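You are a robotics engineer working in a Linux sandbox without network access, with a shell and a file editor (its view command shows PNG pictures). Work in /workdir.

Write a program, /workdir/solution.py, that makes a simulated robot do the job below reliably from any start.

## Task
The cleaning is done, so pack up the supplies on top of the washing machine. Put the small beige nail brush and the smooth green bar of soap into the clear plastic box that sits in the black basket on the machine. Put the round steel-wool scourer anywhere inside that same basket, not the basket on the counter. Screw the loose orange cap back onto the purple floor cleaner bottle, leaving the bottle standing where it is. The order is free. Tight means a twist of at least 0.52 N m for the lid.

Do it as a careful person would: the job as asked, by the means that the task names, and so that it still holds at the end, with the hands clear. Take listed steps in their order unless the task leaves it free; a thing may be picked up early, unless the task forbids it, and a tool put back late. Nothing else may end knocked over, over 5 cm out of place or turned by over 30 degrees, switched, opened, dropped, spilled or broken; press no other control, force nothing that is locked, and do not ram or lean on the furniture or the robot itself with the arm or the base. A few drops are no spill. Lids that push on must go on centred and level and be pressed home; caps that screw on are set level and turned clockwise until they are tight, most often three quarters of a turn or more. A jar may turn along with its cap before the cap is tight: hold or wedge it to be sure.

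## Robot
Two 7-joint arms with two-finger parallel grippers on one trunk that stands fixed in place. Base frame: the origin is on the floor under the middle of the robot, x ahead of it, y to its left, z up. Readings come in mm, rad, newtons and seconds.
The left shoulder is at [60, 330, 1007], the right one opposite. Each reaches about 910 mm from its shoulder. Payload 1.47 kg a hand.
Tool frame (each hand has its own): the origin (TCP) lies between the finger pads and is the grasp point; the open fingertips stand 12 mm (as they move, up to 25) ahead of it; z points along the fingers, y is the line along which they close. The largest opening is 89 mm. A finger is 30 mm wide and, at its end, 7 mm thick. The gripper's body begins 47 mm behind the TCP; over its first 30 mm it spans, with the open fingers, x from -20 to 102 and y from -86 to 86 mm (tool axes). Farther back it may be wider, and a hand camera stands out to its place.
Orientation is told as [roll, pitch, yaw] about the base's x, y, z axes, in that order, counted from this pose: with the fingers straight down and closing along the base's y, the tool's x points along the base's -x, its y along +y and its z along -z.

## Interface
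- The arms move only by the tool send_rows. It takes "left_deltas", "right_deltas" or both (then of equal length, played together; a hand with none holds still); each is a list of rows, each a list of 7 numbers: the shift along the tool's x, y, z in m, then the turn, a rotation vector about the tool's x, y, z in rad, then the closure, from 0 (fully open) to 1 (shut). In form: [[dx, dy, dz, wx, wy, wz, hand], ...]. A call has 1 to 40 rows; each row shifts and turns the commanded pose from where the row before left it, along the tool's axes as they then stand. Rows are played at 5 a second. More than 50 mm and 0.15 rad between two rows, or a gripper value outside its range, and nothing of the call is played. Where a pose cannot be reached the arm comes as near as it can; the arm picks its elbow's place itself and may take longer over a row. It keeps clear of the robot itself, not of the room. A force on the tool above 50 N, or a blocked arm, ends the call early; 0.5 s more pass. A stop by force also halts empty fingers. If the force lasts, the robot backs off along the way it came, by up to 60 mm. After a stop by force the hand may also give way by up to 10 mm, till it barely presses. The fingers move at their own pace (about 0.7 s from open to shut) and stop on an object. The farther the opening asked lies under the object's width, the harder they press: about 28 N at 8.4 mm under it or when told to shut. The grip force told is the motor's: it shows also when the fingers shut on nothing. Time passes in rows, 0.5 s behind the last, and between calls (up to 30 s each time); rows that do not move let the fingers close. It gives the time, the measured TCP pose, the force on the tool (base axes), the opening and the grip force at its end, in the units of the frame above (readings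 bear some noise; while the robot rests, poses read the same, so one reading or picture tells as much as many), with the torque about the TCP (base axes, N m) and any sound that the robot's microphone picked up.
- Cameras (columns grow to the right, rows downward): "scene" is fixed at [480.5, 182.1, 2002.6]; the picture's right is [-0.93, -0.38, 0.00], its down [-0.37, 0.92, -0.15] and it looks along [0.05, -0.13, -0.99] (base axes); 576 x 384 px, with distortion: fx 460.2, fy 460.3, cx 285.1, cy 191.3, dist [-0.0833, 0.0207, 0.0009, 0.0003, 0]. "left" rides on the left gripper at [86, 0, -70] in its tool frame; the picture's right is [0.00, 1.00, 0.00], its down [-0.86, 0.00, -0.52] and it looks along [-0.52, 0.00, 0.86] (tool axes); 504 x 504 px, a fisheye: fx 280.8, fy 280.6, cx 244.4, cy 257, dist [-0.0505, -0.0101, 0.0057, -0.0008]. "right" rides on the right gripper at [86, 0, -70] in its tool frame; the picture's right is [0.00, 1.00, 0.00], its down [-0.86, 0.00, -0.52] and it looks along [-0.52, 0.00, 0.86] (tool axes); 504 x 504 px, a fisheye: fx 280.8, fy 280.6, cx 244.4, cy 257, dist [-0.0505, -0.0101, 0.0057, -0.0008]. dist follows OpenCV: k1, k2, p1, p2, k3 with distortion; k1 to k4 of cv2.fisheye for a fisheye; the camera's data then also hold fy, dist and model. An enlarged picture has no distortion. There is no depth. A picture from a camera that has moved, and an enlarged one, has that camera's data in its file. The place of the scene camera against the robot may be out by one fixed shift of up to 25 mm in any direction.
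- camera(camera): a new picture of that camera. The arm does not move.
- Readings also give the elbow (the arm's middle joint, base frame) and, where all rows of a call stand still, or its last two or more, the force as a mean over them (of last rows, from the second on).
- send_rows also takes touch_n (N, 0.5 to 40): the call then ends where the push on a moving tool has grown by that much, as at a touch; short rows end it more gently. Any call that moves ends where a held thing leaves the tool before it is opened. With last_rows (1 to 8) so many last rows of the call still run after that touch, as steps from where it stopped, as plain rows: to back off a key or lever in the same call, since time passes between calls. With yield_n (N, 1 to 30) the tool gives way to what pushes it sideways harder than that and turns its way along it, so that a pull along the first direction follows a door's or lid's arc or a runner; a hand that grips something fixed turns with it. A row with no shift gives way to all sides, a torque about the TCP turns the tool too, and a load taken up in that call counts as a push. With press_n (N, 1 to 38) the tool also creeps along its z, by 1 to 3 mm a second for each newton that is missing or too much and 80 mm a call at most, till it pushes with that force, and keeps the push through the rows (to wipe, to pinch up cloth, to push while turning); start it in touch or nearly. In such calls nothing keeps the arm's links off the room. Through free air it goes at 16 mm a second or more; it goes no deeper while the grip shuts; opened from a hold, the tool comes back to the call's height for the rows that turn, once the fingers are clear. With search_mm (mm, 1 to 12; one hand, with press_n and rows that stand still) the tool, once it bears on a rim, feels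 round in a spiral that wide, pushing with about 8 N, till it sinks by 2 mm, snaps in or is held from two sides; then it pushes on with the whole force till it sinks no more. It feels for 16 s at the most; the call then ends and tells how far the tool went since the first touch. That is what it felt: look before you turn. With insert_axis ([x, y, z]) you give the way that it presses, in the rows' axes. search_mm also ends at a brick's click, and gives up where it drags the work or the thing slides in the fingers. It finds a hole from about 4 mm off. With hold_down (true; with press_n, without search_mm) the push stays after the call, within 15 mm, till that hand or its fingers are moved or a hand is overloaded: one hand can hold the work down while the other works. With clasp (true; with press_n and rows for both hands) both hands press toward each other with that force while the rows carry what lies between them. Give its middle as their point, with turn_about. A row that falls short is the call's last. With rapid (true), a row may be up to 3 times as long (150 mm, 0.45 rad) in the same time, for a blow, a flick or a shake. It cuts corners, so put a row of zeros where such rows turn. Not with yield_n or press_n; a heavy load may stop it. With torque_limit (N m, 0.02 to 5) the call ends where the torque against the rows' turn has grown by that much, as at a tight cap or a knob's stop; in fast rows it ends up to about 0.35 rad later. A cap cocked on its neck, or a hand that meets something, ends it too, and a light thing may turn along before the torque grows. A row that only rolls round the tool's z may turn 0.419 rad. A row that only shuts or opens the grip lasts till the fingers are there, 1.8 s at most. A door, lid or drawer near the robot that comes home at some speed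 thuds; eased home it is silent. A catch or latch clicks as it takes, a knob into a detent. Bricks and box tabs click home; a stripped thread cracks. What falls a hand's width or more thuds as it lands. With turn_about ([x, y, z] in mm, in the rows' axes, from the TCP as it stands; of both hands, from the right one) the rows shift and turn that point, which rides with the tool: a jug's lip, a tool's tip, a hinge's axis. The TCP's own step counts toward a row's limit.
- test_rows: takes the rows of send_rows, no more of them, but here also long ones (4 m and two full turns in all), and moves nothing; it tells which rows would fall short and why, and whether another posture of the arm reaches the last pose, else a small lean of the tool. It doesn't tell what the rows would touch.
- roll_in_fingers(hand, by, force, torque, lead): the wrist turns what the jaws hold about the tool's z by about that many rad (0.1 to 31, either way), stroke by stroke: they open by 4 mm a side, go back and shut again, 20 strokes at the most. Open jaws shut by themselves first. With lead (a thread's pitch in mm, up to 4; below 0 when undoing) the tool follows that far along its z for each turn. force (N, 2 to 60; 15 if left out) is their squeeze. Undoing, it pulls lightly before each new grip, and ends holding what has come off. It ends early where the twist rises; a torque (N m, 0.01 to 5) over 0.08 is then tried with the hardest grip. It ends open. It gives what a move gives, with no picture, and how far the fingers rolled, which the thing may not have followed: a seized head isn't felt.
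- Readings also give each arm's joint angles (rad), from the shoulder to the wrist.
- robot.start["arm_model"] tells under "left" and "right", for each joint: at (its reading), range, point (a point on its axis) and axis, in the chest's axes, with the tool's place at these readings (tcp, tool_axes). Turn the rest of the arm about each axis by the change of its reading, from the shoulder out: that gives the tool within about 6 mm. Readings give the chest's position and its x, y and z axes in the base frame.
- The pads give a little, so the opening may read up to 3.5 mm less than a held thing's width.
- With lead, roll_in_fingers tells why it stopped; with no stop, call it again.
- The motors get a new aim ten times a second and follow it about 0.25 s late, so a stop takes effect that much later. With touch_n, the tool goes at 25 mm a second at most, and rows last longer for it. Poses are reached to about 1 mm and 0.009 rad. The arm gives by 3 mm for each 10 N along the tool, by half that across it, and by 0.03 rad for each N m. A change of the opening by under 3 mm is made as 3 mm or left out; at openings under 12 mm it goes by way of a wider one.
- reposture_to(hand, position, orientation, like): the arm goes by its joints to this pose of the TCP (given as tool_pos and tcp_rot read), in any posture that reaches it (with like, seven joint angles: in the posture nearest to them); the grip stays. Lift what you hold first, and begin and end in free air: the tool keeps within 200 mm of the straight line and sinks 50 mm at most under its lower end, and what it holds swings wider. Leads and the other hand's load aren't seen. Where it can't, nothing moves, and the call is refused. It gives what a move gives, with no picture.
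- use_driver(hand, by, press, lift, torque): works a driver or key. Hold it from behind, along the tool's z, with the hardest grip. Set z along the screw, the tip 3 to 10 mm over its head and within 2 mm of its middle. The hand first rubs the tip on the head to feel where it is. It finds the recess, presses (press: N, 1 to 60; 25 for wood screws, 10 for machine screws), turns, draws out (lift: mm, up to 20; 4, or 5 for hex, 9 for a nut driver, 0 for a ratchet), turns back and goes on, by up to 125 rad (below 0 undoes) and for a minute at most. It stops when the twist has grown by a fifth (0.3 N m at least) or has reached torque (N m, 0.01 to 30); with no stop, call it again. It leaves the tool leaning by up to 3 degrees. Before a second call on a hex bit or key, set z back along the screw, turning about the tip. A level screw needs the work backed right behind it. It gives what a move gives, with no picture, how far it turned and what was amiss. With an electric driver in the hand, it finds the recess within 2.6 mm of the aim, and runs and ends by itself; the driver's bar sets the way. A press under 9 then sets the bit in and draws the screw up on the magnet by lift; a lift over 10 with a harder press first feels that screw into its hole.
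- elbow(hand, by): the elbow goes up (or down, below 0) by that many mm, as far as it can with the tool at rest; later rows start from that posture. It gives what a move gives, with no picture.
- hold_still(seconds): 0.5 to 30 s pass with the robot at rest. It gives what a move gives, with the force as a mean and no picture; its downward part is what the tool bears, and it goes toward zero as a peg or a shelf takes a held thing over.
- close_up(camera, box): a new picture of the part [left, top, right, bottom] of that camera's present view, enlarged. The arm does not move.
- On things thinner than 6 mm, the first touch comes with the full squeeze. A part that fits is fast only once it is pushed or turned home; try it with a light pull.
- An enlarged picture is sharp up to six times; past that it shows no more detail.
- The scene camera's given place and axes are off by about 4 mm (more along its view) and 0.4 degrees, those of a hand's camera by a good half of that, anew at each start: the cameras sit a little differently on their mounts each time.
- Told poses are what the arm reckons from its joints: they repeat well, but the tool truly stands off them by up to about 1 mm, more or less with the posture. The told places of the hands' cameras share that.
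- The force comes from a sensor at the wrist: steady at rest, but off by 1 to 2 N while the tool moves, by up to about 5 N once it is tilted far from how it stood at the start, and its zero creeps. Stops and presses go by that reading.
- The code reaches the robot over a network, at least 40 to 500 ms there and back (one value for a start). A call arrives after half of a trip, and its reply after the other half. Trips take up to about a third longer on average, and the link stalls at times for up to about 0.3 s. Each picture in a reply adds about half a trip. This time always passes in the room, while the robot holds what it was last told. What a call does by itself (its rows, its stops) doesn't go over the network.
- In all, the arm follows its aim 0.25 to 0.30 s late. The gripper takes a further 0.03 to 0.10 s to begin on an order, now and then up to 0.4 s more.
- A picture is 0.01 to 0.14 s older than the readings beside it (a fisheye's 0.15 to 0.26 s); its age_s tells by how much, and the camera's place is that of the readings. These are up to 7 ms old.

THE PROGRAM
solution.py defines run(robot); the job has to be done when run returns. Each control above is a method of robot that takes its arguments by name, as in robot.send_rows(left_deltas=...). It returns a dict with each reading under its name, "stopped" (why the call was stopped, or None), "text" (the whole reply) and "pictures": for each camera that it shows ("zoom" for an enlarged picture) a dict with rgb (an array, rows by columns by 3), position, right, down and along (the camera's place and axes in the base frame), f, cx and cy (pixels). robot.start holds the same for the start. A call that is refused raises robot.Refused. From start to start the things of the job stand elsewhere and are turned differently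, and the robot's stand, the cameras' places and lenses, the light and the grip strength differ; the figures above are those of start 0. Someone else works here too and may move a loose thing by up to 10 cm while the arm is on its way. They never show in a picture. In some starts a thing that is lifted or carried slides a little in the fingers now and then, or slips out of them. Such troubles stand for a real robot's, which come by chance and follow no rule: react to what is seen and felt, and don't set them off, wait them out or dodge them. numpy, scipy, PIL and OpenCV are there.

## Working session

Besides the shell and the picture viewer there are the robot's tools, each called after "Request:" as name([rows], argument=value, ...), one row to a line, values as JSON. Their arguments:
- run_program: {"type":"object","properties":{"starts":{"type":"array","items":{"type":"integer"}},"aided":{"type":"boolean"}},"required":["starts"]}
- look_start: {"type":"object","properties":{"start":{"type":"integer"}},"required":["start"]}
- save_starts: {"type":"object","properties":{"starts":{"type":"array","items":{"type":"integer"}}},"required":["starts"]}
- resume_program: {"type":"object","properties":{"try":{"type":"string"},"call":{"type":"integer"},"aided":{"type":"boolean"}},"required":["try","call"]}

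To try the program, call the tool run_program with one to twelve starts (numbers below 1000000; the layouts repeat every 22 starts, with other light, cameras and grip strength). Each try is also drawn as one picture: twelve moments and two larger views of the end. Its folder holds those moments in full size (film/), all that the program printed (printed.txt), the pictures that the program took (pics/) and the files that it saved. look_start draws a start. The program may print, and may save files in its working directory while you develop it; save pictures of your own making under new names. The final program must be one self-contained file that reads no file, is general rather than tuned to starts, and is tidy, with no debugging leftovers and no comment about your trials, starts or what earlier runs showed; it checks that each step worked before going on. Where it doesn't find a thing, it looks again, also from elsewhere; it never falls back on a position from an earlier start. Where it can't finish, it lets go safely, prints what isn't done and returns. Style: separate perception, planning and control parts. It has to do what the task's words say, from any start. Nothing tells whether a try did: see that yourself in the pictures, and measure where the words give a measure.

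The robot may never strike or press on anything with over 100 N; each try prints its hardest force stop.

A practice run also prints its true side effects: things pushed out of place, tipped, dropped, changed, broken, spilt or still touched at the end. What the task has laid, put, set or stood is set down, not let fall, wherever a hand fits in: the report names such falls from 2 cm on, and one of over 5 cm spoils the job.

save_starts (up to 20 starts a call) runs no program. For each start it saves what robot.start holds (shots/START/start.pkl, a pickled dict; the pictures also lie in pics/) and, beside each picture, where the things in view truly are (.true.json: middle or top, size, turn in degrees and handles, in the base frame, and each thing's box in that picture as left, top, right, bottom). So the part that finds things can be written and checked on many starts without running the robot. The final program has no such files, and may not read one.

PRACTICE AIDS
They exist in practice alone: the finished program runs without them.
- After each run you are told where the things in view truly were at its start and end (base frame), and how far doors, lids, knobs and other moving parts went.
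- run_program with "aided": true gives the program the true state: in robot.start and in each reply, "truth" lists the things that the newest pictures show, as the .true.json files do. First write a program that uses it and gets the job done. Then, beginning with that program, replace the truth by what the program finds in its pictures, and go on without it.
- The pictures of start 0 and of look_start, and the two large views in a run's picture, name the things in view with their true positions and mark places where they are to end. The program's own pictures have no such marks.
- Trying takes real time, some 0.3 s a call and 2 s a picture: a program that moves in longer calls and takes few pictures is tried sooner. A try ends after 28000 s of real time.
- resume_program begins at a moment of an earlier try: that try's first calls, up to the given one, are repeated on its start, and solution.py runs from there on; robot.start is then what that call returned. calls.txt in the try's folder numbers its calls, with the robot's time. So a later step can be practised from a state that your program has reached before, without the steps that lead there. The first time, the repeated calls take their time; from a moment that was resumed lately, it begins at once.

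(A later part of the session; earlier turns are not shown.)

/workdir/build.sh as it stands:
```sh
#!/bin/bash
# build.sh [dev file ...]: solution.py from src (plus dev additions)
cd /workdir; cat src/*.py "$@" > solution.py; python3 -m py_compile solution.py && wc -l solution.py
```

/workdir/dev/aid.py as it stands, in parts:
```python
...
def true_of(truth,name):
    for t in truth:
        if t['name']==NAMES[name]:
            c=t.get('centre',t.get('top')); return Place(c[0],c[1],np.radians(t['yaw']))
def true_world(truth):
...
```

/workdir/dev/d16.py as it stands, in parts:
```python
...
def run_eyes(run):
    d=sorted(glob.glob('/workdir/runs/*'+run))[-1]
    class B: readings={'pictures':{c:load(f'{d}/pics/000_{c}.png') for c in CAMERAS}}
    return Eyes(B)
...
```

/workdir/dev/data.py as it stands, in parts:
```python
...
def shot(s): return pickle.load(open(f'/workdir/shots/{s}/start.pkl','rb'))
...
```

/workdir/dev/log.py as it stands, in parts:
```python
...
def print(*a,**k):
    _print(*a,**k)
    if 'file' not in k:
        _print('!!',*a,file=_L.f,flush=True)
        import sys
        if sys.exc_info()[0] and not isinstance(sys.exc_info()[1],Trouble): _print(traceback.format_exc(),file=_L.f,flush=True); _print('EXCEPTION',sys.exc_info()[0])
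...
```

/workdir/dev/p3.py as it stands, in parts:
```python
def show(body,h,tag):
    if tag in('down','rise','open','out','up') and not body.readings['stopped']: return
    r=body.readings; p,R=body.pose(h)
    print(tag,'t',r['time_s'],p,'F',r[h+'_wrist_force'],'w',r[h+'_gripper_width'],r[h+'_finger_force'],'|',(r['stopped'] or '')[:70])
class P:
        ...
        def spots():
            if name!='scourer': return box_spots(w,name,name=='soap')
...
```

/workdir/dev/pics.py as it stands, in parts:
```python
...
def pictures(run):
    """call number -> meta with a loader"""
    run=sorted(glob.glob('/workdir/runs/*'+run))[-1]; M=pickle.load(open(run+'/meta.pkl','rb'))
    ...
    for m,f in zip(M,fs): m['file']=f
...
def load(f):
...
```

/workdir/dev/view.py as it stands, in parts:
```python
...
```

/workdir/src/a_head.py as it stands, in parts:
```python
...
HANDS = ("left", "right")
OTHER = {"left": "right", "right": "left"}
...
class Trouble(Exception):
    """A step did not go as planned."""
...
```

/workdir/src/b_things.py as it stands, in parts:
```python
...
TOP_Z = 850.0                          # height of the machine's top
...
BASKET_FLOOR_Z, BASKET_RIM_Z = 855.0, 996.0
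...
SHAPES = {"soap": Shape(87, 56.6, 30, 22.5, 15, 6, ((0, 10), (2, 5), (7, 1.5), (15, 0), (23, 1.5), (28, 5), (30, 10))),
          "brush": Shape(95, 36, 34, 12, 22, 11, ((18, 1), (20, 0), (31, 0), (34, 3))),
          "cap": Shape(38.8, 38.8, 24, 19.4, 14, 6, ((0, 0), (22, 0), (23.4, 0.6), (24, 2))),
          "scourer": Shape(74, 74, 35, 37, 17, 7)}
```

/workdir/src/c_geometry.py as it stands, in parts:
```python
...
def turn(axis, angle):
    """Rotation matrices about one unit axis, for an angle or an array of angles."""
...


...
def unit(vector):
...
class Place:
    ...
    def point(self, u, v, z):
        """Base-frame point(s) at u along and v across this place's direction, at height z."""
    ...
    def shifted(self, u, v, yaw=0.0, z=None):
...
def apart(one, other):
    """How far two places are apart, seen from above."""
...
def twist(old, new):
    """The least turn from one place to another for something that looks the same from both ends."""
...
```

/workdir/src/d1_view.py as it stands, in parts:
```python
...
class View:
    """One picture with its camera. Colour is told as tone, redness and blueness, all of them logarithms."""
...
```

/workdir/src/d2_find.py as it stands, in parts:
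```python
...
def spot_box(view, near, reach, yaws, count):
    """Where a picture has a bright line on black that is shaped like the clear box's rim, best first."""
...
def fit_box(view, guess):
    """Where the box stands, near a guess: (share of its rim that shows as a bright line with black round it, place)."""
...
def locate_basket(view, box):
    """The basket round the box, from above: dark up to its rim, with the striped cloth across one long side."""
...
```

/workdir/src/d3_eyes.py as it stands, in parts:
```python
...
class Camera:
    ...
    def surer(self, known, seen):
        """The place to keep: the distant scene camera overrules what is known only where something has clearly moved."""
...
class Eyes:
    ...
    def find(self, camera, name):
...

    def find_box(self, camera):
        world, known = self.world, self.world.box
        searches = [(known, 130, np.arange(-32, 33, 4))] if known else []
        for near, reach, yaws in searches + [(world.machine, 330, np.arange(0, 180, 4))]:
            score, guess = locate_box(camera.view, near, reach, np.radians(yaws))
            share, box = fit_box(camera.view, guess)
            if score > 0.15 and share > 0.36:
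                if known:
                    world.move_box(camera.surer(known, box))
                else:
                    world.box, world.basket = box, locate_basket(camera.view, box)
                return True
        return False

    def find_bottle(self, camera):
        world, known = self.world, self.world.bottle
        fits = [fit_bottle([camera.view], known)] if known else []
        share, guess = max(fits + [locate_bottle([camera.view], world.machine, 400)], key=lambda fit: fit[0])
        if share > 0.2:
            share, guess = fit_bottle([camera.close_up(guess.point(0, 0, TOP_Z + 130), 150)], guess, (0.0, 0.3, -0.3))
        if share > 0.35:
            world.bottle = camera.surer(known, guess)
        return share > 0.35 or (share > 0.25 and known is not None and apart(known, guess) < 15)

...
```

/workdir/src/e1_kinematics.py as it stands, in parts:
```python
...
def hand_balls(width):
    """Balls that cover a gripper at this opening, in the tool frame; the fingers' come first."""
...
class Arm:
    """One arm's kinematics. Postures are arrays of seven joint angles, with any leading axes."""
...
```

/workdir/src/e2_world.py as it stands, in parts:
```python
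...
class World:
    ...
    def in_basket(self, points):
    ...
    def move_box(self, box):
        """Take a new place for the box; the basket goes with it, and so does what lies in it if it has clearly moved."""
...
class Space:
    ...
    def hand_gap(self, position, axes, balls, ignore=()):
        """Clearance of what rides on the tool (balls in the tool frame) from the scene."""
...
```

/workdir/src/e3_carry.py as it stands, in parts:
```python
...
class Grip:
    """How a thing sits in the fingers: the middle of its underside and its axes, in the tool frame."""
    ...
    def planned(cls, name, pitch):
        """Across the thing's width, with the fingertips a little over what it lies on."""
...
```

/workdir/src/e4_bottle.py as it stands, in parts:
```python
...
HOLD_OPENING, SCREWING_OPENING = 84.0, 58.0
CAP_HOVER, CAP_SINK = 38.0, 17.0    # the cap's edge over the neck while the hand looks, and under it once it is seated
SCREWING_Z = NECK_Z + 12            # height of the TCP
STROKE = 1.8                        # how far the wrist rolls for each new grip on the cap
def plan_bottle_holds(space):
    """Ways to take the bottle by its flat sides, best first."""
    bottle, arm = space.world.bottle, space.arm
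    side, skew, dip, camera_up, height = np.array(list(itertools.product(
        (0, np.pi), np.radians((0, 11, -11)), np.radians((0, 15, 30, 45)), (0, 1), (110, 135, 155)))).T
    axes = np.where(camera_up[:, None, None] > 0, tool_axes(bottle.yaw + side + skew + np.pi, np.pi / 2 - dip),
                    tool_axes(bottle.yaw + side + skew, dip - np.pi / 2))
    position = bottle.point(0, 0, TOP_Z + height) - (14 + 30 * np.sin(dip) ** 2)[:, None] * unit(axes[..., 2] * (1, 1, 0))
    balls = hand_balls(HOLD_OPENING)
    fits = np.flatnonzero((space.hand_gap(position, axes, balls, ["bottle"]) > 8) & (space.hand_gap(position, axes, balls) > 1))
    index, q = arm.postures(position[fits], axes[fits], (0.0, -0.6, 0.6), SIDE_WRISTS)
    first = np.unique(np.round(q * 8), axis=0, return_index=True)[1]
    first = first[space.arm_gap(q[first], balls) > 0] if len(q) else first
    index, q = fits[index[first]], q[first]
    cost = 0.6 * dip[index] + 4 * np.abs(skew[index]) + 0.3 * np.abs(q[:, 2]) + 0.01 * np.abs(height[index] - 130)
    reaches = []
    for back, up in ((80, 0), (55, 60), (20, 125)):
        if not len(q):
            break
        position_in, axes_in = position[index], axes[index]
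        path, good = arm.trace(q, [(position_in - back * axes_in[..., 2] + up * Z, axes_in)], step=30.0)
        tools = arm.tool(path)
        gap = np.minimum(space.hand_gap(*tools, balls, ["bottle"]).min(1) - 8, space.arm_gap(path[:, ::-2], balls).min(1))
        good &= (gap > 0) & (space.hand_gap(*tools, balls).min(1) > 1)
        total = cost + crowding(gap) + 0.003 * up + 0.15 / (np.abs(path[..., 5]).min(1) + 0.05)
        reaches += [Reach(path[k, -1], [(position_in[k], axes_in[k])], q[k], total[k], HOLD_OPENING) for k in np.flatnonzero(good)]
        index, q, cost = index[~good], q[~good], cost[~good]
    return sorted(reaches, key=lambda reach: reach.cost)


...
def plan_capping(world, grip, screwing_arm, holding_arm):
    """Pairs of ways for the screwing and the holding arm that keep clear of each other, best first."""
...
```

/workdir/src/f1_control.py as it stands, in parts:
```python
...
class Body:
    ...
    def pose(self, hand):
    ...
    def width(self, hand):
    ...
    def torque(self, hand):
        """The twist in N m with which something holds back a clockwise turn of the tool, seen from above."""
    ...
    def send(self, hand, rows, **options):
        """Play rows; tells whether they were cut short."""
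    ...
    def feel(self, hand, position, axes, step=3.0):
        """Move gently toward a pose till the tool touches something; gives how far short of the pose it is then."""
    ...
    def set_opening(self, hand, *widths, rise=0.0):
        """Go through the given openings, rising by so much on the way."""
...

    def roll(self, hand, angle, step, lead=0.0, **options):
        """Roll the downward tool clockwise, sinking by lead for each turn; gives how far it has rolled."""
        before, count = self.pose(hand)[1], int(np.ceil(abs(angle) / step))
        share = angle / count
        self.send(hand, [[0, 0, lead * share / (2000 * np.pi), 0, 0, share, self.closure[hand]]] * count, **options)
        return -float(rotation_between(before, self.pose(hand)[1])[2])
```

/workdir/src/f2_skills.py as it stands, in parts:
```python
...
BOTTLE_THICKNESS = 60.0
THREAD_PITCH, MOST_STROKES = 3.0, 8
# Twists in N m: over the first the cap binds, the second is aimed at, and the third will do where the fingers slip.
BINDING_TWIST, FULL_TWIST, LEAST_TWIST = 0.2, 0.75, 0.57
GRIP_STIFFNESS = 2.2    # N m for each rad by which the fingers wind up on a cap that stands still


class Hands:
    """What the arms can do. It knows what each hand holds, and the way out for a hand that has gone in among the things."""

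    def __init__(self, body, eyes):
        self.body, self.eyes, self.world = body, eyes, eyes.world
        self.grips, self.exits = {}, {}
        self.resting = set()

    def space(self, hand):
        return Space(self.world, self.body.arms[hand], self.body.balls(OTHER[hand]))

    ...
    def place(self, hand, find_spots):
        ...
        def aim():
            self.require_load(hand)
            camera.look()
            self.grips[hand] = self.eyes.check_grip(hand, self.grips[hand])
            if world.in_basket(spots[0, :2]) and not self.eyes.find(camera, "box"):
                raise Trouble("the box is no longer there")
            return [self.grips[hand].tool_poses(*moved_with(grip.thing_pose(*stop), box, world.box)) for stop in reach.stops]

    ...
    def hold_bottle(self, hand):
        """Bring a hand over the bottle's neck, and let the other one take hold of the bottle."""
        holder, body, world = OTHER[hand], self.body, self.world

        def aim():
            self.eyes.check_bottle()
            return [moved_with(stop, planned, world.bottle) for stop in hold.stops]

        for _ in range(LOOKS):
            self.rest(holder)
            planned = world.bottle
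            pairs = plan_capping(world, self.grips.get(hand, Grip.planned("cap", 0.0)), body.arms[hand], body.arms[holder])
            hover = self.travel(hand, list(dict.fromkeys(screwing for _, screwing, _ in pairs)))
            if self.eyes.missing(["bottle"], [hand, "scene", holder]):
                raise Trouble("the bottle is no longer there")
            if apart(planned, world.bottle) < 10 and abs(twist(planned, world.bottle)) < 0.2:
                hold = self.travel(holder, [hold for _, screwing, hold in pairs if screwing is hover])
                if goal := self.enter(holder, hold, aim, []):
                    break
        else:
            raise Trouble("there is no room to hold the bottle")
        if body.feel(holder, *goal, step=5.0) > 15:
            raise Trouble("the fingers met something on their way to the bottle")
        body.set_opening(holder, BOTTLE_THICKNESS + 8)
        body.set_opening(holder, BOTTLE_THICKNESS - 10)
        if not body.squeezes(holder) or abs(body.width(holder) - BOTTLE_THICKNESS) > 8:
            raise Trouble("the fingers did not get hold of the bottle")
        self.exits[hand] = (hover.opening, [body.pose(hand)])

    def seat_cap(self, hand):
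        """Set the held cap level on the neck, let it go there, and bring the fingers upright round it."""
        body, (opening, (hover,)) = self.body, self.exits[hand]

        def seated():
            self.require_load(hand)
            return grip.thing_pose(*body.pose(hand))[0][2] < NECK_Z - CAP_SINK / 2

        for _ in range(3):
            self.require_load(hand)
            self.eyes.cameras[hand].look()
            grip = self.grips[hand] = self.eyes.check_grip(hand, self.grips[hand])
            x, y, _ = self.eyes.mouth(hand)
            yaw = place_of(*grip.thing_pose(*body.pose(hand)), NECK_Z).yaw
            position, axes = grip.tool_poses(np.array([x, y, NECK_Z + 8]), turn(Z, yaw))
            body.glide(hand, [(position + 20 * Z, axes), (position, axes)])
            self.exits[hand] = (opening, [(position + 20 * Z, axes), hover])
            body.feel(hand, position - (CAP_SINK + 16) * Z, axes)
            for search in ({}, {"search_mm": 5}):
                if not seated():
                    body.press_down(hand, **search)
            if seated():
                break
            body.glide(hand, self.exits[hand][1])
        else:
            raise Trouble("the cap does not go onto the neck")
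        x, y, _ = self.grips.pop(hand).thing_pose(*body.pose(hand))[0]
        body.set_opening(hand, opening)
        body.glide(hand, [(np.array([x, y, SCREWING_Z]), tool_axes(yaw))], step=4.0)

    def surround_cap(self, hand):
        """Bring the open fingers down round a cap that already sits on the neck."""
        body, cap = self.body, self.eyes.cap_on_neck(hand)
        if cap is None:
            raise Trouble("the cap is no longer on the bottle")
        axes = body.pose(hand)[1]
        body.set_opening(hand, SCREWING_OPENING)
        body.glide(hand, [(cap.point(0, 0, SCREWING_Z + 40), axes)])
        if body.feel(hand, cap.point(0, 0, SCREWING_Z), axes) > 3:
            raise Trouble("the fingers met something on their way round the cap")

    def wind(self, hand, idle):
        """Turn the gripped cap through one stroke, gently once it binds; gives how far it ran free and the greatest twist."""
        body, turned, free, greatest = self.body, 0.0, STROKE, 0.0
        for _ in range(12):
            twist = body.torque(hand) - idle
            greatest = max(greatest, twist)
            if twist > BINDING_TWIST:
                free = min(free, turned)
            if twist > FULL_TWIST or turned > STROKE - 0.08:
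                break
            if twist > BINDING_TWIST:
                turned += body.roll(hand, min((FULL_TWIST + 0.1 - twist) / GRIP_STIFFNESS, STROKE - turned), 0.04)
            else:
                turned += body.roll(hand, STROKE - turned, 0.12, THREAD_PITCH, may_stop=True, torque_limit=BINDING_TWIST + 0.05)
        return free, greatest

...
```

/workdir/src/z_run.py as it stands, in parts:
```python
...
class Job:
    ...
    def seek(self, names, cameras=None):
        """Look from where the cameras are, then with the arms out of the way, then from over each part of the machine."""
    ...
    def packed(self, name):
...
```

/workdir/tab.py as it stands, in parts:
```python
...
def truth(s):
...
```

```bash
cd /workdir && cat src/z_run.py dev/log.py dev/d16.py dev/ev.sh dev/an.py dev/lib.py; cat dev/fake.py
```

```text
# ======================================================================================
# The job
# ======================================================================================

GOALS = {"cap": "the cap is not screwed tight on the bottle", "soap": "the soap is not in the box",
         "brush": "the nail brush is not in the box", "scourer": "the scourer is not in the basket"}
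ATTEMPTS = 5
FAULTS = (Trouble, ArithmeticError, LookupError, ValueError, cv2.error)     # the others may come of a picture that makes no sense
LOOKOUTS = ((-150, -150), (-150, 150), (100, -150), (100, 150))    # on the machine's top


class Job:
    """The steps of the job, each of them checked and, where it went wrong, tried again."""

    def __init__(self, robot):
        self.body = Body(robot)
        self.eyes = Eyes(self.body)
        self.hands, self.world = Hands(self.body, self.eyes), self.eyes.world

    def nearest_hands(self, place):
        return sorted(HANDS, key=lambda hand: np.linalg.norm(self.body.arms[hand].shoulder[:2] - place.xy))

    def seek(self, names, cameras=None):
        """Look from where the cameras are, then with the arms out of the way, then from over each part of the machine."""
        names = self.eyes.missing(names, cameras)
        free = [hand for hand in HANDS if hand not in self.hands.grips]
        if names:
            for hand in free:
                self.hands.rest(hand)
            names = self.eyes.missing(names)
        for place in (self.world.machine.shifted(*lookout) for lookout in LOOKOUTS):
            for hand in [hand for hand in self.nearest_hands(place) if hand in free][:1] if names else []:
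                lookouts = plan_lookouts(self.hands.space(hand), place.point(0, 0, TOP_Z), self.body.joints(hand))
                if lookouts:
                    self.hands.travel(hand, lookouts)
                    names = self.eyes.missing(names, [hand])
                    self.hands.rest(hand)
        if names:
            raise Trouble(f"the {' and the '.join(names)} cannot be found")

    def relay_spots(self, world, name):
        return relay_spots(world, name, [arm.shoulder for arm in self.body.arms.values()])

    def take(self, name, hands, choose):
        """Pick a thing up with the first of the hands for which choose(hand) has a grip; gives that hand, or None."""
        for hand in hands:
            if grip := choose(hand):
                self.hands.rest(OTHER[hand])
                self.hands.pick(hand, grip)
                return hand
        return None

    def grip_for(self, name, find_spots):
        return lambda hand: plan_grip(Space(self.world, self.body.arms[hand]), name, find_spots(self.world, name))

    def fetch(self, name, goal, choose):
        """Get a thing into a hand that can bring it to its goal, if need be by way of a free spot on the machine."""
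        hand = self.take(name, self.nearest_hands(goal), choose)
        if hand is None:
            helper = self.take(name, self.nearest_hands(self.world.things[name]), self.grip_for(name, self.relay_spots))
            if helper:
                self.hands.place(helper, self.relay_spots)
                self.seek([name], [helper, "scene"])
                hand = self.take(name, self.nearest_hands(goal), choose)
        if hand is None:
            raise Trouble(f"neither hand can take the {name}")
        return hand

    def empty_hands(self):
        for hand in list(self.hands.grips):
            self.hands.place(hand, self.relay_spots)

    def packed(self, name):
        place = self.world.things.get(name)
        return place is not None and (self.world.in_basket if name == "scourer" else self.world.in_box)(place.xy)

    def pack(self, name):
        if name not in self.world.things:
            self.seek([name])
        if not self.packed(name):
            hand = self.fetch(name, self.world.box, self.grip_for(name, packing_spots))
            self.hands.place(hand, packing_spots)
            self.seek([name], [hand, "scene"])
            if not self.packed(name):
                raise Trouble(GOALS[name])

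    def screw_cap_on(self):
        arms, hands, world = self.body.arms, self.hands, self.world
        newly_seated = "cap" in world.things or not any(map(self.eyes.cap_on_neck, self.eyes.nearest_cameras()))
        if newly_seated:
            if "cap" not in world.things:
                self.seek(["cap"])
            hand = self.fetch("cap", world.bottle, lambda hand: plan_cap_grip(world, arms[hand], arms[OTHER[hand]]))
            hands.hold_bottle(hand)
            hands.seat_cap(hand)
        else:
            hand = max(self.nearest_hands(world.bottle),
                       key=lambda hand: bool(plan_capping(world, Grip.planned("cap", 0.0), arms[hand], arms[OTHER[hand]])))
            hands.hold_bottle(hand)
            hands.surround_cap(hand)
        print(f"The cap is screwed on with {hands.tighten_cap(hand, newly_seated):.2f} N m.")
        hands.withdraw(hand)
        hands.withdraw(OTHER[hand])

    def attempt(self, step, *arguments):
        """Try a step till it works, from a safe state each time; tells whether it did."""
        for attempt in range(ATTEMPTS):
            try:
                if attempt or self.hands.exits:
                    self.hands.recover()
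                step(*arguments)
                return True
            except FAULTS as trouble:
                print(f"Trouble: {trouble}")
        return False

    def do(self, name):
        self.eyes.missing(["box", "bottle"], ["scene"])
        self.empty_hands()
        if name == "cap":
            self.screw_cap_on()
        else:
            self.pack(name)

    def finish(self):
        self.empty_hands()
        for hand in HANDS:
            self.hands.rest(hand)

    def work(self):
        """Do all that can be done; gives the names of what is left."""
        self.eyes.missing(["box"], ["scene"])
        self.eyes.missing(["bottle", *SHAPES])
        if not self.attempt(self.seek, [name for name in ("box", "bottle") if getattr(self.world, name) is None]):
            return list(GOALS)
        left = [name for name in GOALS if not self.attempt(self.do, name)]
        self.attempt(self.finish)
        return left


def run(robot):
    try:
        left = Job(robot).work()
    except FAULTS as trouble:
        print(f"Trouble: {trouble}")
        left = list(GOALS)
    print("Not done: " + "; ".join(GOALS[name] for name in left) if left else "All is packed, and the cap is tight.")


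# ---- dev logging (not part of the final program)
import pickle, time as _time, traceback
np.set_printoptions(precision=1, suppress=True, linewidth=200)
_NAMES={'soap':'bar of soap','brush':'nail brush','scourer':'steel scourer','cap':'lid','box':'clear box','basket':'spare basket','bottle':'cleaner bottle'}
class _L:
    f=None; truth={}; n=0; t=0; pics=[]; st=None; moves=[]; job=None
def _log(*a):
    print(*a,file=_L.f,flush=True)
def _err(name,p):
    t=_L.truth.get(_NAMES[name])
    if p is None: return 'None'
    s='(%.0f %.0f %.0f)'%(p.x,p.y,np.degrees(p.yaw))
    if t is None: return s
    c=t.get('centre',t.get('top'))
    return s+' err (%.0f %.0f %.0f)%s'%(p.x-c[0],p.y-c[1],0 if name in('cap','scourer') else np.degrees(wrap(p.yaw-np.radians(t['yaw']),np.pi)),' tilt %s z %.0f'%(t.get('tilt'),c[2]))
def _note(r):
    for t in r.get('truth') or []:
        o=_L.truth.get(t['name']); _L.truth[t['name']]=t
        if o and t['name'] in _NAMES.values() and _L.job:
            a,b=(np.array(x.get('centre',x.get('top'))) for x in(o,t)); n=[k for k in _NAMES if _NAMES[k]==t['name']][0]
            if np.linalg.norm(a-b)>6 and (n not in SHAPES or n in _L.job.world.things and a[2]<880 and b[2]<880): _log('  ** MOVED',n,a,b,o.get('yaw'),t.get('yaw'),t.get('tilt'))
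class _Rob:
    def __init__(s,r): s.r=r; s.start=r.start; s.Refused=r.Refused; _note(r.start)
    def __getattr__(s,c):
        def f(**k):
            try: r=getattr(s.r,c)(**k)
            except s.Refused as e: _log('  REFUSED',c,e,k.get('hand'),np.round(k.get('like',0),2).tolist()); raise
            _L.n+=1; _note(r); _L.t=r.get('time_s',_L.t)
            if c in('camera','close_up'):
                _L.pics.append(dict(n=_L.n,c=c,k=k,truth=r.get('truth'),st=_L.st))
                if r['stopped']: _log('  pic stopped',r['stopped'])
                return r
            _L.st={a:b for a,b in r.items() if a not in('pictures','truth')}; _L.moves.append(dict(n=_L.n,c=c,k=k,st=_L.st))
            h=k.get('hand') or ('left' if 'left_deltas' in k else 'right')
            o={a:b for a,b in k.items() if a in('touch_n','press_n','search_mm','torque_limit')}
            _log('  #%d t%.0f %s %s %s'%(_L.n,_L.t,c[:6],h[0],o or ''),np.array(r[h+'_tool_pos']),'w',r[h+'_gripper_width'],r[h+'_finger_force'],'F',r[h+'_wrist_force'],r[h+'_ft_torque'][2],(r['stopped'] or '').replace('the force on the tool changed by as much as was asked','TOUCH').split('; the commanded')[0][:150],*[l for l in r['text'].split('\n') if l.startswith(('fingers','strokes','sound'))or 'first touch' in l])
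            return r
        return f
def _trace(cls,name,show=None):
    g=getattr(cls,name) if cls else globals()[name]
    def f(*a,**k):
        t=_time.process_time()
        if not show: _log(name.upper(),*[x if isinstance(x,(str,list)) else '%s %.0f'%(x.name,np.degrees(np.arcsin(x.axes[2,0]))) if isinstance(x,Grip) else '' for x in a[1:]])
        r=g(*a,**k)
        if show: _log('   ',name,show(r,*a),'%.1fs'%(_time.process_time()-t) if _time.process_time()-t>1 else '')
        return r
    setattr(cls,name,f) if cls else globals().__setitem__(name,f)
def _held(r,e,h,g):
    p,R=e.body.pose(h); t=_L.truth.get(_NAMES[g.name]); s='%s change %s %.1f shift %.1f'%(g.name,r.foot-g.foot,np.degrees(rotation_between(g.axes,r.axes)[1]),e.cameras[h].shift[0])
    return s+(' err %s tilt %s'%(r.middle-R.T@(np.array(t['centre'])-p),t.get('tilt')) if t else '')
for _n in('pick','place','hold_bottle','seat_cap','tighten_cap','recover','rest'): _trace(Hands,_n)
_trace(Job,'seek')
_trace(Eyes,'find',lambda r,e,c,n:'%s by %s #%d %s'%(n,c.name,_L.n,_err(n,getattr(e.world,n) if n in('box','bottle') else e.world.things[n]) if r else 'NOT FOUND'))
_trace(Eyes,'check_grip',_held)
_trace(Eyes,'check_bottle',lambda r,e:_err('bottle',e.world.bottle))
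_trace(Eyes,'mouth',lambda r,e,h:str(r))
_trace(Eyes,'cap_on_neck',lambda r,e,h:'%s %s'%(r,_L.truth.get('lid')))
_trace(Hands,'wind',lambda r,*a:'%.2f %.2f'%r)
for _n in('fit_thing','fit_scourer','fit_held','fit_mouth'): _trace(None,_n,lambda r,*a:'%.2f %s'%(r[0],'(%.0f %.0f)'%(r[1].x,r[1].y) if isinstance(r[1],Place) else ''))
_trace(None,'plan_grip',lambda r,sp,n,s:'%s %s %s'%(n,sp.arm.hand,r and '%.0f'%np.degrees(np.arcsin(r.axes[2,0]))))
_work=Job.work
def _w(s): _L.job=s; return _work(s)
Job.work=_w
_run=run
_print=print
def print(*a,**k):
    _print(*a,**k)
    if 'file' not in k:
        _print('!!',*a,file=_L.f,flush=True)
        import sys
        if sys.exc_info()[0] and not isinstance(sys.exc_info()[1],Trouble): _print(traceback.format_exc(),file=_L.f,flush=True); _print('EXCEPTION',sys.exc_info()[0])
def run(robot):
    _L.f=open('log.txt','w'); _L.truth={}; _L.job=None; _L.n=0; _L.pics=[]; _L.moves=[]; _L.st={a:b for a,b in robot.start.items() if a not in('pictures','truth')}
    try: _run(_Rob(robot))
    finally:
        pickle.dump(_L.pics,open('meta.pkl','wb')); pickle.dump(_L.moves,open('moves.pkl','wb')); _print('calls',_L.n,'time',_L.t)
from lib import *
from pics import pictures,load
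def run_eyes(run):
    d=sorted(glob.glob('/workdir/runs/*'+run))[-1]
    class B: readings={'pictures':{c:load(f'{d}/pics/000_{c}.png') for c in CAMERAS}}
    return Eyes(B)
if __name__=='__main__':
  out=[]
  for run in sys.argv[1:]:
    e=run_eyes(run); P=pictures(run); last=None; T={}
    for n,m in P.items():
        for t in m['truth'] or []: T[t['name']]=t
        if m['c']!='camera' or 'clear box' not in T: continue
        c=e.cameras[m['k']['camera']]; v=View(load(m),c.shift,c.tint); tb=true_of(T.values(),'box')
        if c.name!='scene' and n%2 and np.hypot(*(v.eye[:2]-tb.xy))>200: continue
        s0,b0=fit_box(v,tb.shifted(3,-3,.02))
        row=[run,n,c.name,s0,apart(b0,tb),np.hypot(*(v.eye[:2]-tb.xy)),v.eye[2]]
        F=[fit_box(v,g) for g in spot_box(v,e.world.machine,330,np.radians(np.arange(0,180,4)),4)]
        ok=lambda b:apart(b,tb)<20 and abs(twist(b,tb))<.12
        row+=[max([s for s,b in F if ok(b)],default=-1),max([s for s,b in F if not ok(b)],default=0),max([(s,apart(b,tb)) for s,b in F if not ok(b)],default=(0,0))[1],[ok(b) for s,b in F+[(0,tb)]].index(True)]
        out.append(row)
  pickle.dump(out,open('/tmp/box_%s.pkl'%sys.argv[1],'wb'))
#!/bin/bash
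# ev.sh run [from-pattern]: key events of a log
f=$(ls -d /workdir/runs/*$1 | tail -1)/log.txt
cut -c1-${W:-150} $f | awk -v p="${2:-.}" '$0~p{f=1} f' | grep -v "^    fit_\|^REST\|wind \|torque_limit" | grep -v "^  #.*\(send_r\|repost\|hold_s\)[^:]*$" | grep -v "TOUCH"
"""an.py run...: anomalies in logs (big errors, troubles, moves, unexpected stops)"""
import sys,re,glob
for r in sys.argv[1:]:
  for d in sorted(glob.glob('/workdir/runs/*'+r+'*')):
    print('==',d.split('/')[-1]); step=''
    for l in open(d+'/log.txt'):
        l=l.rstrip(); show=False
        if re.match(r'PICK|PLACE|HOLD_B|SEAT|TIGHT',l): step=l[:18].strip(); continue
        m=re.search(r'find (\w+) by (\w+).*err \((\S+) (\S+) (\S+)\)',l)
        if m:
            e=max(abs(float(m[3])),abs(float(m[4]))); show=e>(14 if m[2]=='scene' or not step else 8) or abs(float(m[5]))>(14 if m[1]=='bottle' else 7)
        m=re.search(r'check_grip.*err \[(.*?)\]',l)
        if m and 'scourer' not in l: show=max(abs(float(x)) for x in m[1].split())>6
        if re.search(r'^!!|REFUSED|MOVED|blocked|left the tool|sound|Traceback|Error|force on',l) and 'screwed on with' not in l: show=True
        if 'touch_n' in l and 'TOUCH' in l and step.startswith(('PICK','HOLD')): show=True
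        if 'NOT FOUND' in l and step and not re.search('by scene|bottle',l): show=True
        if show: print('  [%s]'%step,l.strip()[:140])
import glob,os,sys
sys.path.insert(0,'/workdir/dev'); os.chdir('/workdir')
from data import shot,dumps,tab,pickle,json
from view import sheet
for _f in sorted(glob.glob('/workdir/src/*.py'))+['/workdir/dev/aid.py']:
    exec(compile(open(_f).read(),_f,'exec'))
import time
_T={}
def tints(s):
    if s not in _T:
        st=shot(s); m=true_world(list(tab.truth(s).values())).machine
        _T[s]={c:colour_cast(View(st['pictures'][c]),locate_machine(View(st['pictures'][c]),m,50,[0],4.)[1]) for c in ('scene','left','right')}
    return _T[s]
def run_tints(run):
    if run not in _T:
        d=next(dumps('scene',run))[1]; m=Place(**d['machine']); t={}
        for c in ('scene','left','right'):
            f=f'/workdir/runs/{run}/pics/000_{c}'
            if not os.path.exists(f+'.png'): f=None
            t[c]=f
        s=int(run.split('start')[1]); _T[run]=tints(s)
    return _T[run]
"""Kinematic stand-in for the robot with perfect sight: tests planning and job logic offline.  fake.py [-v] starts"""
import sys; sys.path.insert(0,'/workdir/dev')
from lib import *
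import copy
class Fake:
    class Refused(Exception): pass
    def __init__(s,n):
        s.start=shot(n); s.W=true_world(list(tab.truth(n).values()))
        s.arms={h:Arm(s.start,h) for h in HANDS}; s.q={h:np.array(s.start[h+'_joint angles']) for h in HANDS}; s.w=dict.fromkeys(HANDS,88.8); s.held={}; s.t=0; s.screw=0; s.tq=dict.fromkeys(HANDS,0); s.on=None; s.sq={}; s.min=(99,''); s.log=[]
    def reply(s,**k):
        s.t+=1; r=dict(stopped=None,text='',time_s=s.t,pictures={})
        for h in HANDS:
            p,R=s.arms[h].tool(s.q[h]); r.update({h+'_tool_pos':list(p),h+'_tcp_rot':roll_pitch_yaw(R),h+'_joint angles':list(s.q[h]),h+'_gripper_width':s.w[h],h+'_wrist_force':[0,0,0],h+'_ft_torque':[0,0,s.tq[h]],h+'_finger_force':25*(h in s.sq)})
        r.update(k); return r
    def reposture_to(s,hand,position,orientation,like):
        s.q[hand]=np.array(like); s.log.append(hand[0]); return s.reply()
    def send_rows(s,left_deltas=None,right_deltas=None,**o):
        h,rows=('left',left_deltas) if left_deltas else ('right',right_deltas); a=s.arms[h]; p,R=a.tool(s.q[h]); stop=None
        for r in rows:
            assert np.linalg.norm(r[:3])<=.05 and np.linalg.norm(r[3:6])<=.15
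            p=p+R@np.array(r[:3])*1000; R=R@Rotation.from_rotvec(r[3:6]).as_matrix(); q,ok=a.follow(s.q[h][None],p[None],R[None],6); s.q[h]=q[0]
            if not ok[0] or np.any(np.abs(q[0,6])>3.0): print('FAKE: unreachable row',h,p)
            w=88.8*(1-r[6])
            if h in s.sq and w>s.w[h]+1:
                n=s.sq.pop(h); s.tq[h]=0
                if h in s.held:
                    g=s.held.pop(h); f,A=g.thing_pose(p,R)
                    if f[2]>1050: s.on=f
                    else: s.W.things[n]=place_of(f,A,TOP_Z if f[2]<854 else BOX_FLOOR_Z if f[2]<870 else 890.)
            if h not in s.sq:
                s.w[h]=w
                for n,t in list(s.W.things.items()):
                    if w<SHAPES[n].width-(20 if n=='scourer' else 0) and np.linalg.norm(t.point(0,0,t.z+15)-p)<45 and h not in s.sq:
                        A=turn(Z,np.arctan2(R[1,1],R[0,1])-np.pi/2+np.pi*0); g=JOB.hands.intended
                        s.w[h]=SHAPES[n].width-(25 if n=='scourer' else 0); s.sq[h]=n; s.held[h]=g; del s.W.things[n]
                if h not in s.sq and w<60 and np.linalg.norm(s.W.bottle.xy-p[:2])<50 and p[2]<1030 and abs(R[2,2])<.8 and 'cap' not in s.W.things: s.w[h]=60; s.sq[h]='bottle'
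                if h not in s.sq and w<39 and s.on is not None and np.linalg.norm(s.on-p)<45: s.w[h]=39; s.sq[h]='neck'
            if s.sq.get(h)=='neck':
                s.screw+=r[5]; s.tq[h]=s.tq[h]+2*r[5] if s.screw>4.2 else .04
                if s.tq[h]>o.get('torque_limit',9): stop='torque'; break
            if h in s.held and o.get('touch_n'):
                f,_=s.held[h].thing_pose(p,R); n=s.held[h].name
                floor=1081 if f[2]>1050 else TOP_Z if not s.W.in_basket(f[:2]) else 888 if n=='scourer' else 858
                if f[2]<=floor+1: stop='touch'; break
        return s.reply(stopped=stop)
    def hold_still(s,seconds): return s.reply()
def _cal(e): return e.body.robot.W.machine
def _find(e,c,n):
    W=e.body.robot.W
    if n=='box': e.world.box,e.world.basket=W.box,W.basket
    elif n=='bottle': e.world.bottle=W.bottle
    elif n in W.things: e.world.things[n]=W.things[n]
    else: return False
    return True
Eyes.calibrate=_cal; Eyes.find=_find; Camera.look=lambda c:None; Eyes.check_bottle=lambda e:None; Eyes.check_grip=lambda e,h,g:g
Eyes.mouth=lambda e,h:e.world.bottle.point(0,0,1084); Eyes.cap_on_neck=lambda e,h:None if e.body.robot.on is None else e.world.bottle
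Camera.__init__=lambda c,b,n:None
_pick=Hands.pick
def pick(s,h,g):
    s.intended=g; s.body.robot.log.append(' %s:%s%.0f '%(g.name,h[0],np.degrees(np.arcsin(g.axes[2,0])))); return _pick(s,h,g)
Hands.pick=pick
if __name__=='__main__':
    for n in map(int,sys.argv[1:]):
        f=Fake(n); t=time.time(); JOB=Job(f); left=JOB.work(); print('=====',n,'LEFT',left,'cpu %.0f calls %d'%(time.time()-t,f.t),''.join(f.log),flush=True)
```

```bash
cd /workdir && export OMP_NUM_THREADS=1 && ls runs | tail -12 && cat dev/pics.py && cat > dev/d17.py <<'EOF'
from d16 import *
rng=np.random.default_rng(0); out=[]
for run in sys.argv[1:]:
    e=run_eyes(run); P=pictures(run); T={}
    for n,m in P.items():
        for t in m['truth'] or []: T[t['name']]=t
        if m['c']!='camera' or 'clear box' not in T: continue
        c=e.cameras[m['k']['camera']]; tb=true_of(T.values(),'box'); v=View(load(m),c.shift,c.tint)
        d=np.hypot(*(v.eye[:2]-tb.xy))
        if c.name!='scene' and (d>200 or v.eye[2]>1200): continue
        s0,b0=fit_box(v,tb.shifted(4,-4,.02)); st=[]
        for k in range(8):
            a=rng.uniform(0,6.3); r=rng.uniform(35,100); g=tb.shifted(r*np.cos(a),r*np.sin(a),rng.normal()*.1); s,b=fit_box(v,g)
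            if apart(b,g)<25 and apart(b,tb)>15: st.append(s)
        F=[fit_box(v,g) for g in spot_box(v,tb.shifted(50,50),130,np.radians(np.arange(-32,33,4)),4)]
        ok=lambda b:apart(b,tb)<20 and abs(twist(b,tb))<.12
        print(run[-3:],n,c.name[0],'z%.0f true %.2f e%.0f stale %.2f near-true %.2f near-false %.2f'%(v.eye[2],s0,apart(b0,tb),max(st,default=0),max([s for s,b in F if ok(b)],default=-1),max([s for s,b in F if not ok(b)],default=0)),flush=True)
EOF
(python3 dev/d17.py start101 start102 start103 > /tmp/a.txt & python3 dev/d17.py start104 start105 start106 > /tmp/b.txt; wait); cat /tmp/a.txt /tmp/b.txt | wc -l; cat /tmp/a.txt /tmp/b.txt | grep -v " s z" | awk '{print $1,$2,$4,$6,$7,$9,$11,$13}' | sort -k4 -n | head -24; echo; cat /tmp/a.txt /tmp/b.txt | awk '{k=($3=="s")?"s":"h"; if($9>m[k])m[k]=$9; if($13>f[k])f[k]=$13} END{for(k in m)print k,"max stale",m[k],"max false",f[k]}'
```

```text
011_start61
013_start100
014_start100
015_start100
016_start100
017_start100
018_start101
018_start102
018_start103
018_start104
018_start105
018_start106
"""pics.py run cols size n1 n2 ... : sheet of the pictures taken at these calls"""
import sys,glob,json,pickle,numpy as np,cv2; sys.path.insert(0,'/workdir/dev')
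from PIL import Image
from view import sheet
def pictures(run):
    """call number -> meta with a loader"""
    run=sorted(glob.glob('/workdir/runs/*'+run))[-1]; M=pickle.load(open(run+'/meta.pkl','rb'))
    fs=sorted((f for f in glob.glob(run+'/pics/*.png') if '/000_' not in f),key=lambda f:int(f.split('/')[-1].split('_')[0]))
    assert len(fs)==len(M),(len(fs),len(M))
    for m,f in zip(M,fs): m['file']=f
    return {m['n']:m for m in M}
def load(f):
    f=f['file'] if isinstance(f,dict) else f
    return dict(json.load(open(f[:-3]+'json')),rgb=np.array(Image.open(f).convert('RGB')))
if __name__=='__main__':
    P=pictures(sys.argv[1]); ims=[]
    for n in sys.argv[4:]:
        I=np.uint8(255*(load(P[int(n)])['rgb']/255.)**.7); cv2.putText(I,n,(5,25),0,.8,(0,255,255),2); ims.append(I)
    sheet(ims,int(sys.argv[2]),int(sys.argv[3]))
148
103 480 z1154 0.49 e1 0.38 0.49 0.37
105 598 z1164 0.50 e3 0.32 0.50 0.13
101 393 z1174 0.54 e2 0.36 0.54 0.36
101 362 z1168 0.56 e3 0.42 0.56 0.44
105 600 z1059 0.56 e2 0.22 0.56 0.35
101 397 z1182 0.59 e1 0.43 0.59 0.50
106 493 z1161 0.60 e3 0.29 0.60 0.38
102 239 z1023 0.63 e3 0.29 0.63 0.25
103 482 z1048 0.63 e1 0.33 0.63 0.33
101 400 z1180 0.64 e1 0.42 0.64 0.43
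104 557 z1055 0.65 e2 0.17 0.65 0.46
105 595 z1159 0.66 e2 0.38 0.66 0.40
106 495 z1053 0.66 e4 0.40 0.66 0.35
101 364 z1062 0.69 e2 0.41 0.69 0.48
102 263 z1169 0.69 e4 0.38 0.69 0.40
103 477 z1145 0.69 e1 0.39 0.69 0.42
104 508 z1161 0.69 e2 0.25 0.69 0.48
104 555 z1168 0.69 e1 0.30 0.69 0.41
105 624 z1175 0.69 e2 0.39 0.69 0.45
102 265 z1062 0.70 e4 0.19 0.70 0.48
105 654 z1090 0.70 e2 0.38 0.70 0.41
101 359 z1146 0.71 e1 0.22 0.71 0.43
105 652 z1198 0.71 e2 0.37 0.71 0.43
106 578 z1082 0.71 e4 0.43 0.71 0.43

h max stale 0.63 max false 0.63
s max stale 0.72 max false 0.62
```

```bash
cd /workdir && cat /tmp/a.txt /tmp/b.txt | awk '$13>$6-0.08{print $1,$2,$3,$4,"true",$6,$7,"spot",$11,"false",$13}' | head -30; echo; cat /tmp/a.txt /tmp/b.txt | awk '$3!="s" && $9>$11-0.15{print $1,$2,$3,$4,"true",$6,"stale",$9,"spot",$11}' | head; cat /tmp/a.txt /tmp/b.txt | awk '$3=="s"{print $6}' | sort -n | tr '\n' ' '
```

```text
101 371 s z2052 true 0.25 e7 spot 0.25 false 0.19
102 246 s z1956 true 0.35 e11 spot 0.34 false 0.31
103 489 s z2018 true 0.29 e9 spot 0.29 false 0.21
104 564 s z2000 true 0.17 e11 spot -1.00 false 0.15
106 502 s z1984 true 0.23 e4 spot 0.25 false 0.31

101 362 l z1168 true 0.56 stale 0.42 spot 0.56
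103 480 l z1154 true 0.49 stale 0.38 spot 0.49
0.17 0.23 0.25 0.29 0.35 0.36 0.40 0.45 0.47 0.51 0.54 0.57 0.67 1.00 1.00 1.00 1.00 1.00 1.00 1.00 1.00 1.00 1.00 1.00 1.00 1.00 1.00 1.00 1.00 1.00 1.00 1.00 1.00 1.00 1.00 1.00 1.00 1.00 1.00 1.00 1.00 1.00 1.00 1.00 1.00 1.00 1.00 1.00 1.00 1.00 1.00 1.00 1.00 1.00 1.00 1.00 1.00 1.00 1.00 1.00 1.00 1.00 1.00 1.00 1.00 1.00 1.00 1.00 1.00 1.00 1.00 1.00 1.00 1.00 1.00 1.00 1.00 1.00 1.00 1.00 1.00 1.00 1.00 1.00 1.00 1.00 1.00 1.00 1.00 
```

```bash
cd /workdir && python3 - <<'EOF'
import re
def sub(f,a,b):
    s=open(f).read(); assert s.count(a)==1,(f,a[:50],s.count(a)); open(f,'w').write(s.replace(a,b))
def between(f,a,b,new):
    s=open(f).read(); i=s.index(a); j=s.index(b,i) if b else len(s); open(f,'w').write(s[:i]+new+s[j:])
between('src/d3_eyes.py','    def find_box','    def find_bottle','''    def find_box(self, camera):
        """The farther from its known place the box seems to be, the more of its rim has to show."""
        world, known = self.world, self.world.box
        searches = [(known, 130, np.arange(-32, 33, 4))] if known else []
        for near, reach, yaws in searches + [(world.machine, 330, np.arange(0, 180, 4))]:
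            guesses = [known] * (near is known) + spot_box(camera.view, near, reach, np.radians(yaws), 4)
            share, box = max((fit_box(camera.view, guess) for guess in guesses), key=lambda fit: fit[0], default=(0.0, None))
            if share > (0.78 if near is not known else 0.55 if apart(known, box) > 25 else 0.35):
                if known:
                    world.move_box(camera.surer(known, box))
                else:
                    world.box, world.basket = box, locate_basket(camera.view, box)
                return True
        return False

''')
f='src/f2_skills.py'
sub(f,'''            if world.in_basket(spots[0, :2]) and not self.eyes.find(camera, "box"):
                raise''','''            if world.in_basket(spots[0, :2]) and not self.eyes.find(camera, "box") and body.pose(hand)[0][2] > BASKET_RIM_Z:
                raise''')
sub(f,'''        body.set_opening(holder, BOTTLE_THICKNESS - 10)
''','''        body.set_opening(holder, 0.0)
''')
between(f,'THREAD_PITCH, MOST','\n\nclass Hands','''THREAD_PITCH, MOST_STROKES = 3.0, 8
# Twists in N m: over the first the cap binds, the second is aimed at, and the third will do where the fingers slip.
BINDING_TWIST, FULL_TWIST, LEAST_TWIST = 0.25, 0.75, 0.58
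GRIP_STIFFNESS = 2.4    # N m for each rad, at most, by which the twist grows once the cap binds
MOST_WINDING = 0.8      # how far one grip turns on a cap that binds
LEAST_RUN = 1.5         # a cap that binds sooner than this sits cocked
''')
sub(f,'''        self.resting = set()
''','''        self.resting = set()
        self.cap_run = None     # how far the cap has been turned on the neck; None while it is not there
''')
sub(f,'''            body.feel(hand, position - (CAP_SINK + 16) * Z, axes)
''','''            self.cap_run = 0.0
            body.feel(hand, position - (CAP_SINK + 16) * Z, axes)
''')
sub(f,'''        if cap is None:
            raise''','''        if cap is None:
            self.cap_run = None
            raise''')
between(f,'    def wind(',None,'''    def wind(self, hand, aim):
        """Grip the cap and turn it for one stroke, in steps that cannot overshoot the twist aimed at; gives the angle and the twist."""
        body, turned, bound, twist = self.body, 0.0, 0.0, 0.0
        idle, bottle_width = body.torque(hand), body.width(OTHER[hand])
        body.set_opening(hand, 0.0)
        if abs(body.width(hand) - SHAPES["cap"].width) > 3.5:
            raise Trouble("the fingers did not get hold of the cap on the bottle")
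        while twist < aim and turned < STROKE - 0.02 and bound < MOST_WINDING:
            angle = min((FULL_TWIST + 0.1 - max(twist, 0.0)) / GRIP_STIFFNESS, STROKE - turned)
            body.roll(hand, angle, 0.08, THREAD_PITCH * (twist < BINDING_TWIST))
            twist = body.torque(hand) - idle
            turned += angle
            bound += angle * (twist > BINDING_TWIST)
            self.cap_run += angle
            if abs(body.width(OTHER[hand]) - bottle_width) > 2.5:
                raise Trouble("the bottle turns in the fingers that hold it")
        return turned, twist

    def tighten_cap(self, hand):
        """Turn the cap, grip after grip, till it is tight, and give the twist; one that sits cocked is taken off again."""
        body, (position, axes), near_misses = self.body, self.body.pose(hand), 0
        self.exits[hand] = (SCREWING_OPENING, [(position + (CAP_HOVER + CAP_SINK) * Z, axes)])
        body.roll(hand, -STROKE / 2, 0.14)
        for _ in range(MOST_STROKES):
            turned, twist = self.wind(hand, FULL_TWIST if self.cap_run > LEAST_RUN else 1.5 * BINDING_TWIST)
            if twist > 1.5 * BINDING_TWIST and self.cap_run <= LEAST_RUN:
                body.roll(hand, -turned, 0.08, THREAD_PITCH)
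                self.grips[hand] = Grip.planned("cap", 0.0)
                raise Trouble("the cap sits cocked on the neck")
            body.set_opening(hand, SCREWING_OPENING)
            near_misses += twist > LEAST_TWIST
            if twist > FULL_TWIST or near_misses > 1:
                body.roll(hand, STROKE / 2 - turned, 0.14)
                return twist
            body.roll(hand, -turned, 0.14)
        raise Trouble("the cap does not get tight")
''')
between('src/f1_control.py','    def roll(',None,'''    def roll(self, hand, angle, step, lead=0.0):
        """Roll the downward tool clockwise in steps, sinking by lead for each turn."""
        count = max(int(np.ceil(abs(angle) / step)), 1)
        share = angle / count
        self.send(hand, [[0, 0, lead * share / (2000 * np.pi), 0, 0, share, self.closure[hand]]] * count)
''')
f='src/z_run.py'
between(f,'        newly_seated = ','            if "cap" not in','''        if "cap" in world.things or hands.cap_run is None:
''')
sub(f,'hands.tighten_cap(hand, newly_seated)','hands.tighten_cap(hand)')
sub(f,'''        if name not in self.world.things:
            self.seek([name])
''','''        if name not in self.world.things or self.packed(name):
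            self.seek([name])
''')
f='src/e4_bottle.py'
sub(f,'''    position = bottle.point(0, 0, TOP_Z + height) - (14 + 30 * np.sin(dip) ** 2)[:, None] * unit(axes[..., 2] * (1, 1, 0))
    balls = hand_balls(HOLD_OPENING)
    fits = np.flatnonzero((space.hand_gap(position, axes, balls, ["bottle"]) > 8) & (space.hand_gap(position, axes, balls) > 1))
''','''    balls = hand_balls(HOLD_OPENING)
    positions = bottle.point(0, 0, TOP_Z + height) - HOLD_SHORTFALLS[:, None, None] * unit(axes[..., 2] * (1, 1, 0))
    free = (space.hand_gap(positions, axes, balls, ["bottle"]) > 8) & (space.hand_gap(positions, axes, balls) > 3)
    deepest, fits = free.argmax(0), np.flatnonzero(free.any(0))
    position = positions[deepest, np.arange(len(deepest))]
''')
sub(f,'''0.01 * np.abs(height[index] - 130)
''','''0.01 * np.abs(height[index] - 130)
    cost += (HOLD_SHORTFALLS[deepest[index]] / 22) ** 2
''')
sub(f,'''CAP_HOVER, CAP_SINK =''','''HOLD_SHORTFALLS = np.arange(8.0, 33, 4)     # how far short of the bottle's middle the pads may press
CAP_HOVER, CAP_SINK =''')
EOF
cat > /tmp/h.py <<'EOF'
import sys; sys.path.insert(0,'/workdir/dev')
from lib import *
for n in map(int,sys.argv[1:]):
    st=shot(n); W=true_world(list(tab.truth(n).values())); arms={h:Arm(st,h) for h in HANDS}; row=[]
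    for h in HANDS:
        P=plan_capping(W,Grip.planned('cap',0.),arms[h],arms[OTHER[h]])
        if not P: row.append(h[0]+' none'); continue
        c,s,hold=P[0]; p,R=hold.stops[-1]
        row.append('%s cost %.1f dip %.0f short %.0f h %.0f'%(h[0],c,np.degrees(np.arcsin(-R[2,2])),np.linalg.norm(p[:2]-W.bottle.xy),p[2]-850))
    print(n,' | '.join(row),flush=True)
EOF
export OMP_NUM_THREADS=1; (python3 /tmp/h.py $(seq 0 10) > /tmp/a.txt & python3 /tmp/h.py $(seq 11 21) > /tmp/b.txt; wait); cat /tmp/a.txt /tmp/b.txt
```

```text
0 l cost 1.2 dip 0 short 8 h 135 | r none
1 l cost 2.5 dip 0 short 8 h 110 | r none
2 l cost 1.1 dip 0 short 8 h 135 | r none
3 l cost 1.3 dip 0 short 8 h 135 | r none
4 l cost 1.3 dip 0 short 8 h 135 | r none
5 l cost 1.0 dip 0 short 8 h 135 | r none
6 l cost 1.7 dip 0 short 8 h 135 | r none
7 l cost 2.3 dip 15 short 8 h 155 | r none
8 l cost 1.1 dip 0 short 8 h 110 | r none
9 l cost 1.1 dip 0 short 8 h 110 | r none
10 l cost 2.9 dip 30 short 12 h 135 | r none
11 l cost 2.5 dip 0 short 8 h 110 | r none
12 l cost 1.5 dip 15 short 12 h 135 | r none
13 l cost 2.5 dip 0 short 8 h 110 | r none
14 l cost 2.5 dip 0 short 8 h 110 | r none
15 l cost 1.3 dip 0 short 8 h 135 | r none
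16 l cost 1.8 dip 15 short 8 h 155 | r none
17 l cost 3.5 dip 15 short 16 h 155 | r none
18 l cost 1.1 dip 0 short 8 h 135 | r none
19 l cost 1.8 dip 15 short 8 h 155 | r none
20 l cost 1.3 dip 0 short 8 h 110 | r none
21 l none | r cost 1.2 dip 0 short 8 h 135
```

```bash
cd /workdir && export OMP_NUM_THREADS=1 && sed -i 's/np.arange(8.0, 33, 4)     #/np.arange(12.0, 33, 4)    #/; s/(space.hand_gap(positions, axes, balls) > 3)/(space.hand_gap(positions, axes, balls) > 5)/' src/e4_bottle.py && (python3 /tmp/h.py $(seq 0 10) > /tmp/a.txt & python3 /tmp/h.py $(seq 11 21) > /tmp/b.txt; wait); cat /tmp/a.txt /tmp/b.txt | awk '{printf "%s:%s/%s/%s ", $1,$4,$6,$8}'; echo; python3 dev/fake.py 0 17; ./build.sh dev/log.py
```

```text
0:1.3/0/12 1:2.6/0/12 2:1.2/0/12 3:1.4/0/12 4:1.4/0/12 5:1.3/0/12 6:1.7/0/12 7:2.8/15/12 8:1.2/0/12 9:1.2/0/12 10:3.0/30/20 11:2.7/0/12 12:1.5/15/12 13:2.7/0/12 14:2.7/0/12 15:1.4/0/12 16:2.2/15/12 17:3.5/15/16 18:1.2/0/12 19:2.1/15/12 20:1.5/0/12 21:|/cost/dip 
The cap is screwed on with 0.76 N m.
===== 0 LEFT [] cpu 17 calls 98 r cap:l20 lllrrrrrr soap:l0 lll brush:l-30 llll scourer:l0 lllll
The cap is screwed on with 0.76 N m.
===== 17 LEFT [] cpu 13 calls 102 r cap:l20 llllrrrrr soap:l-20 llll brush:r-30 rrrrrr scourer:l-30 lllll
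2027 solution.py
```

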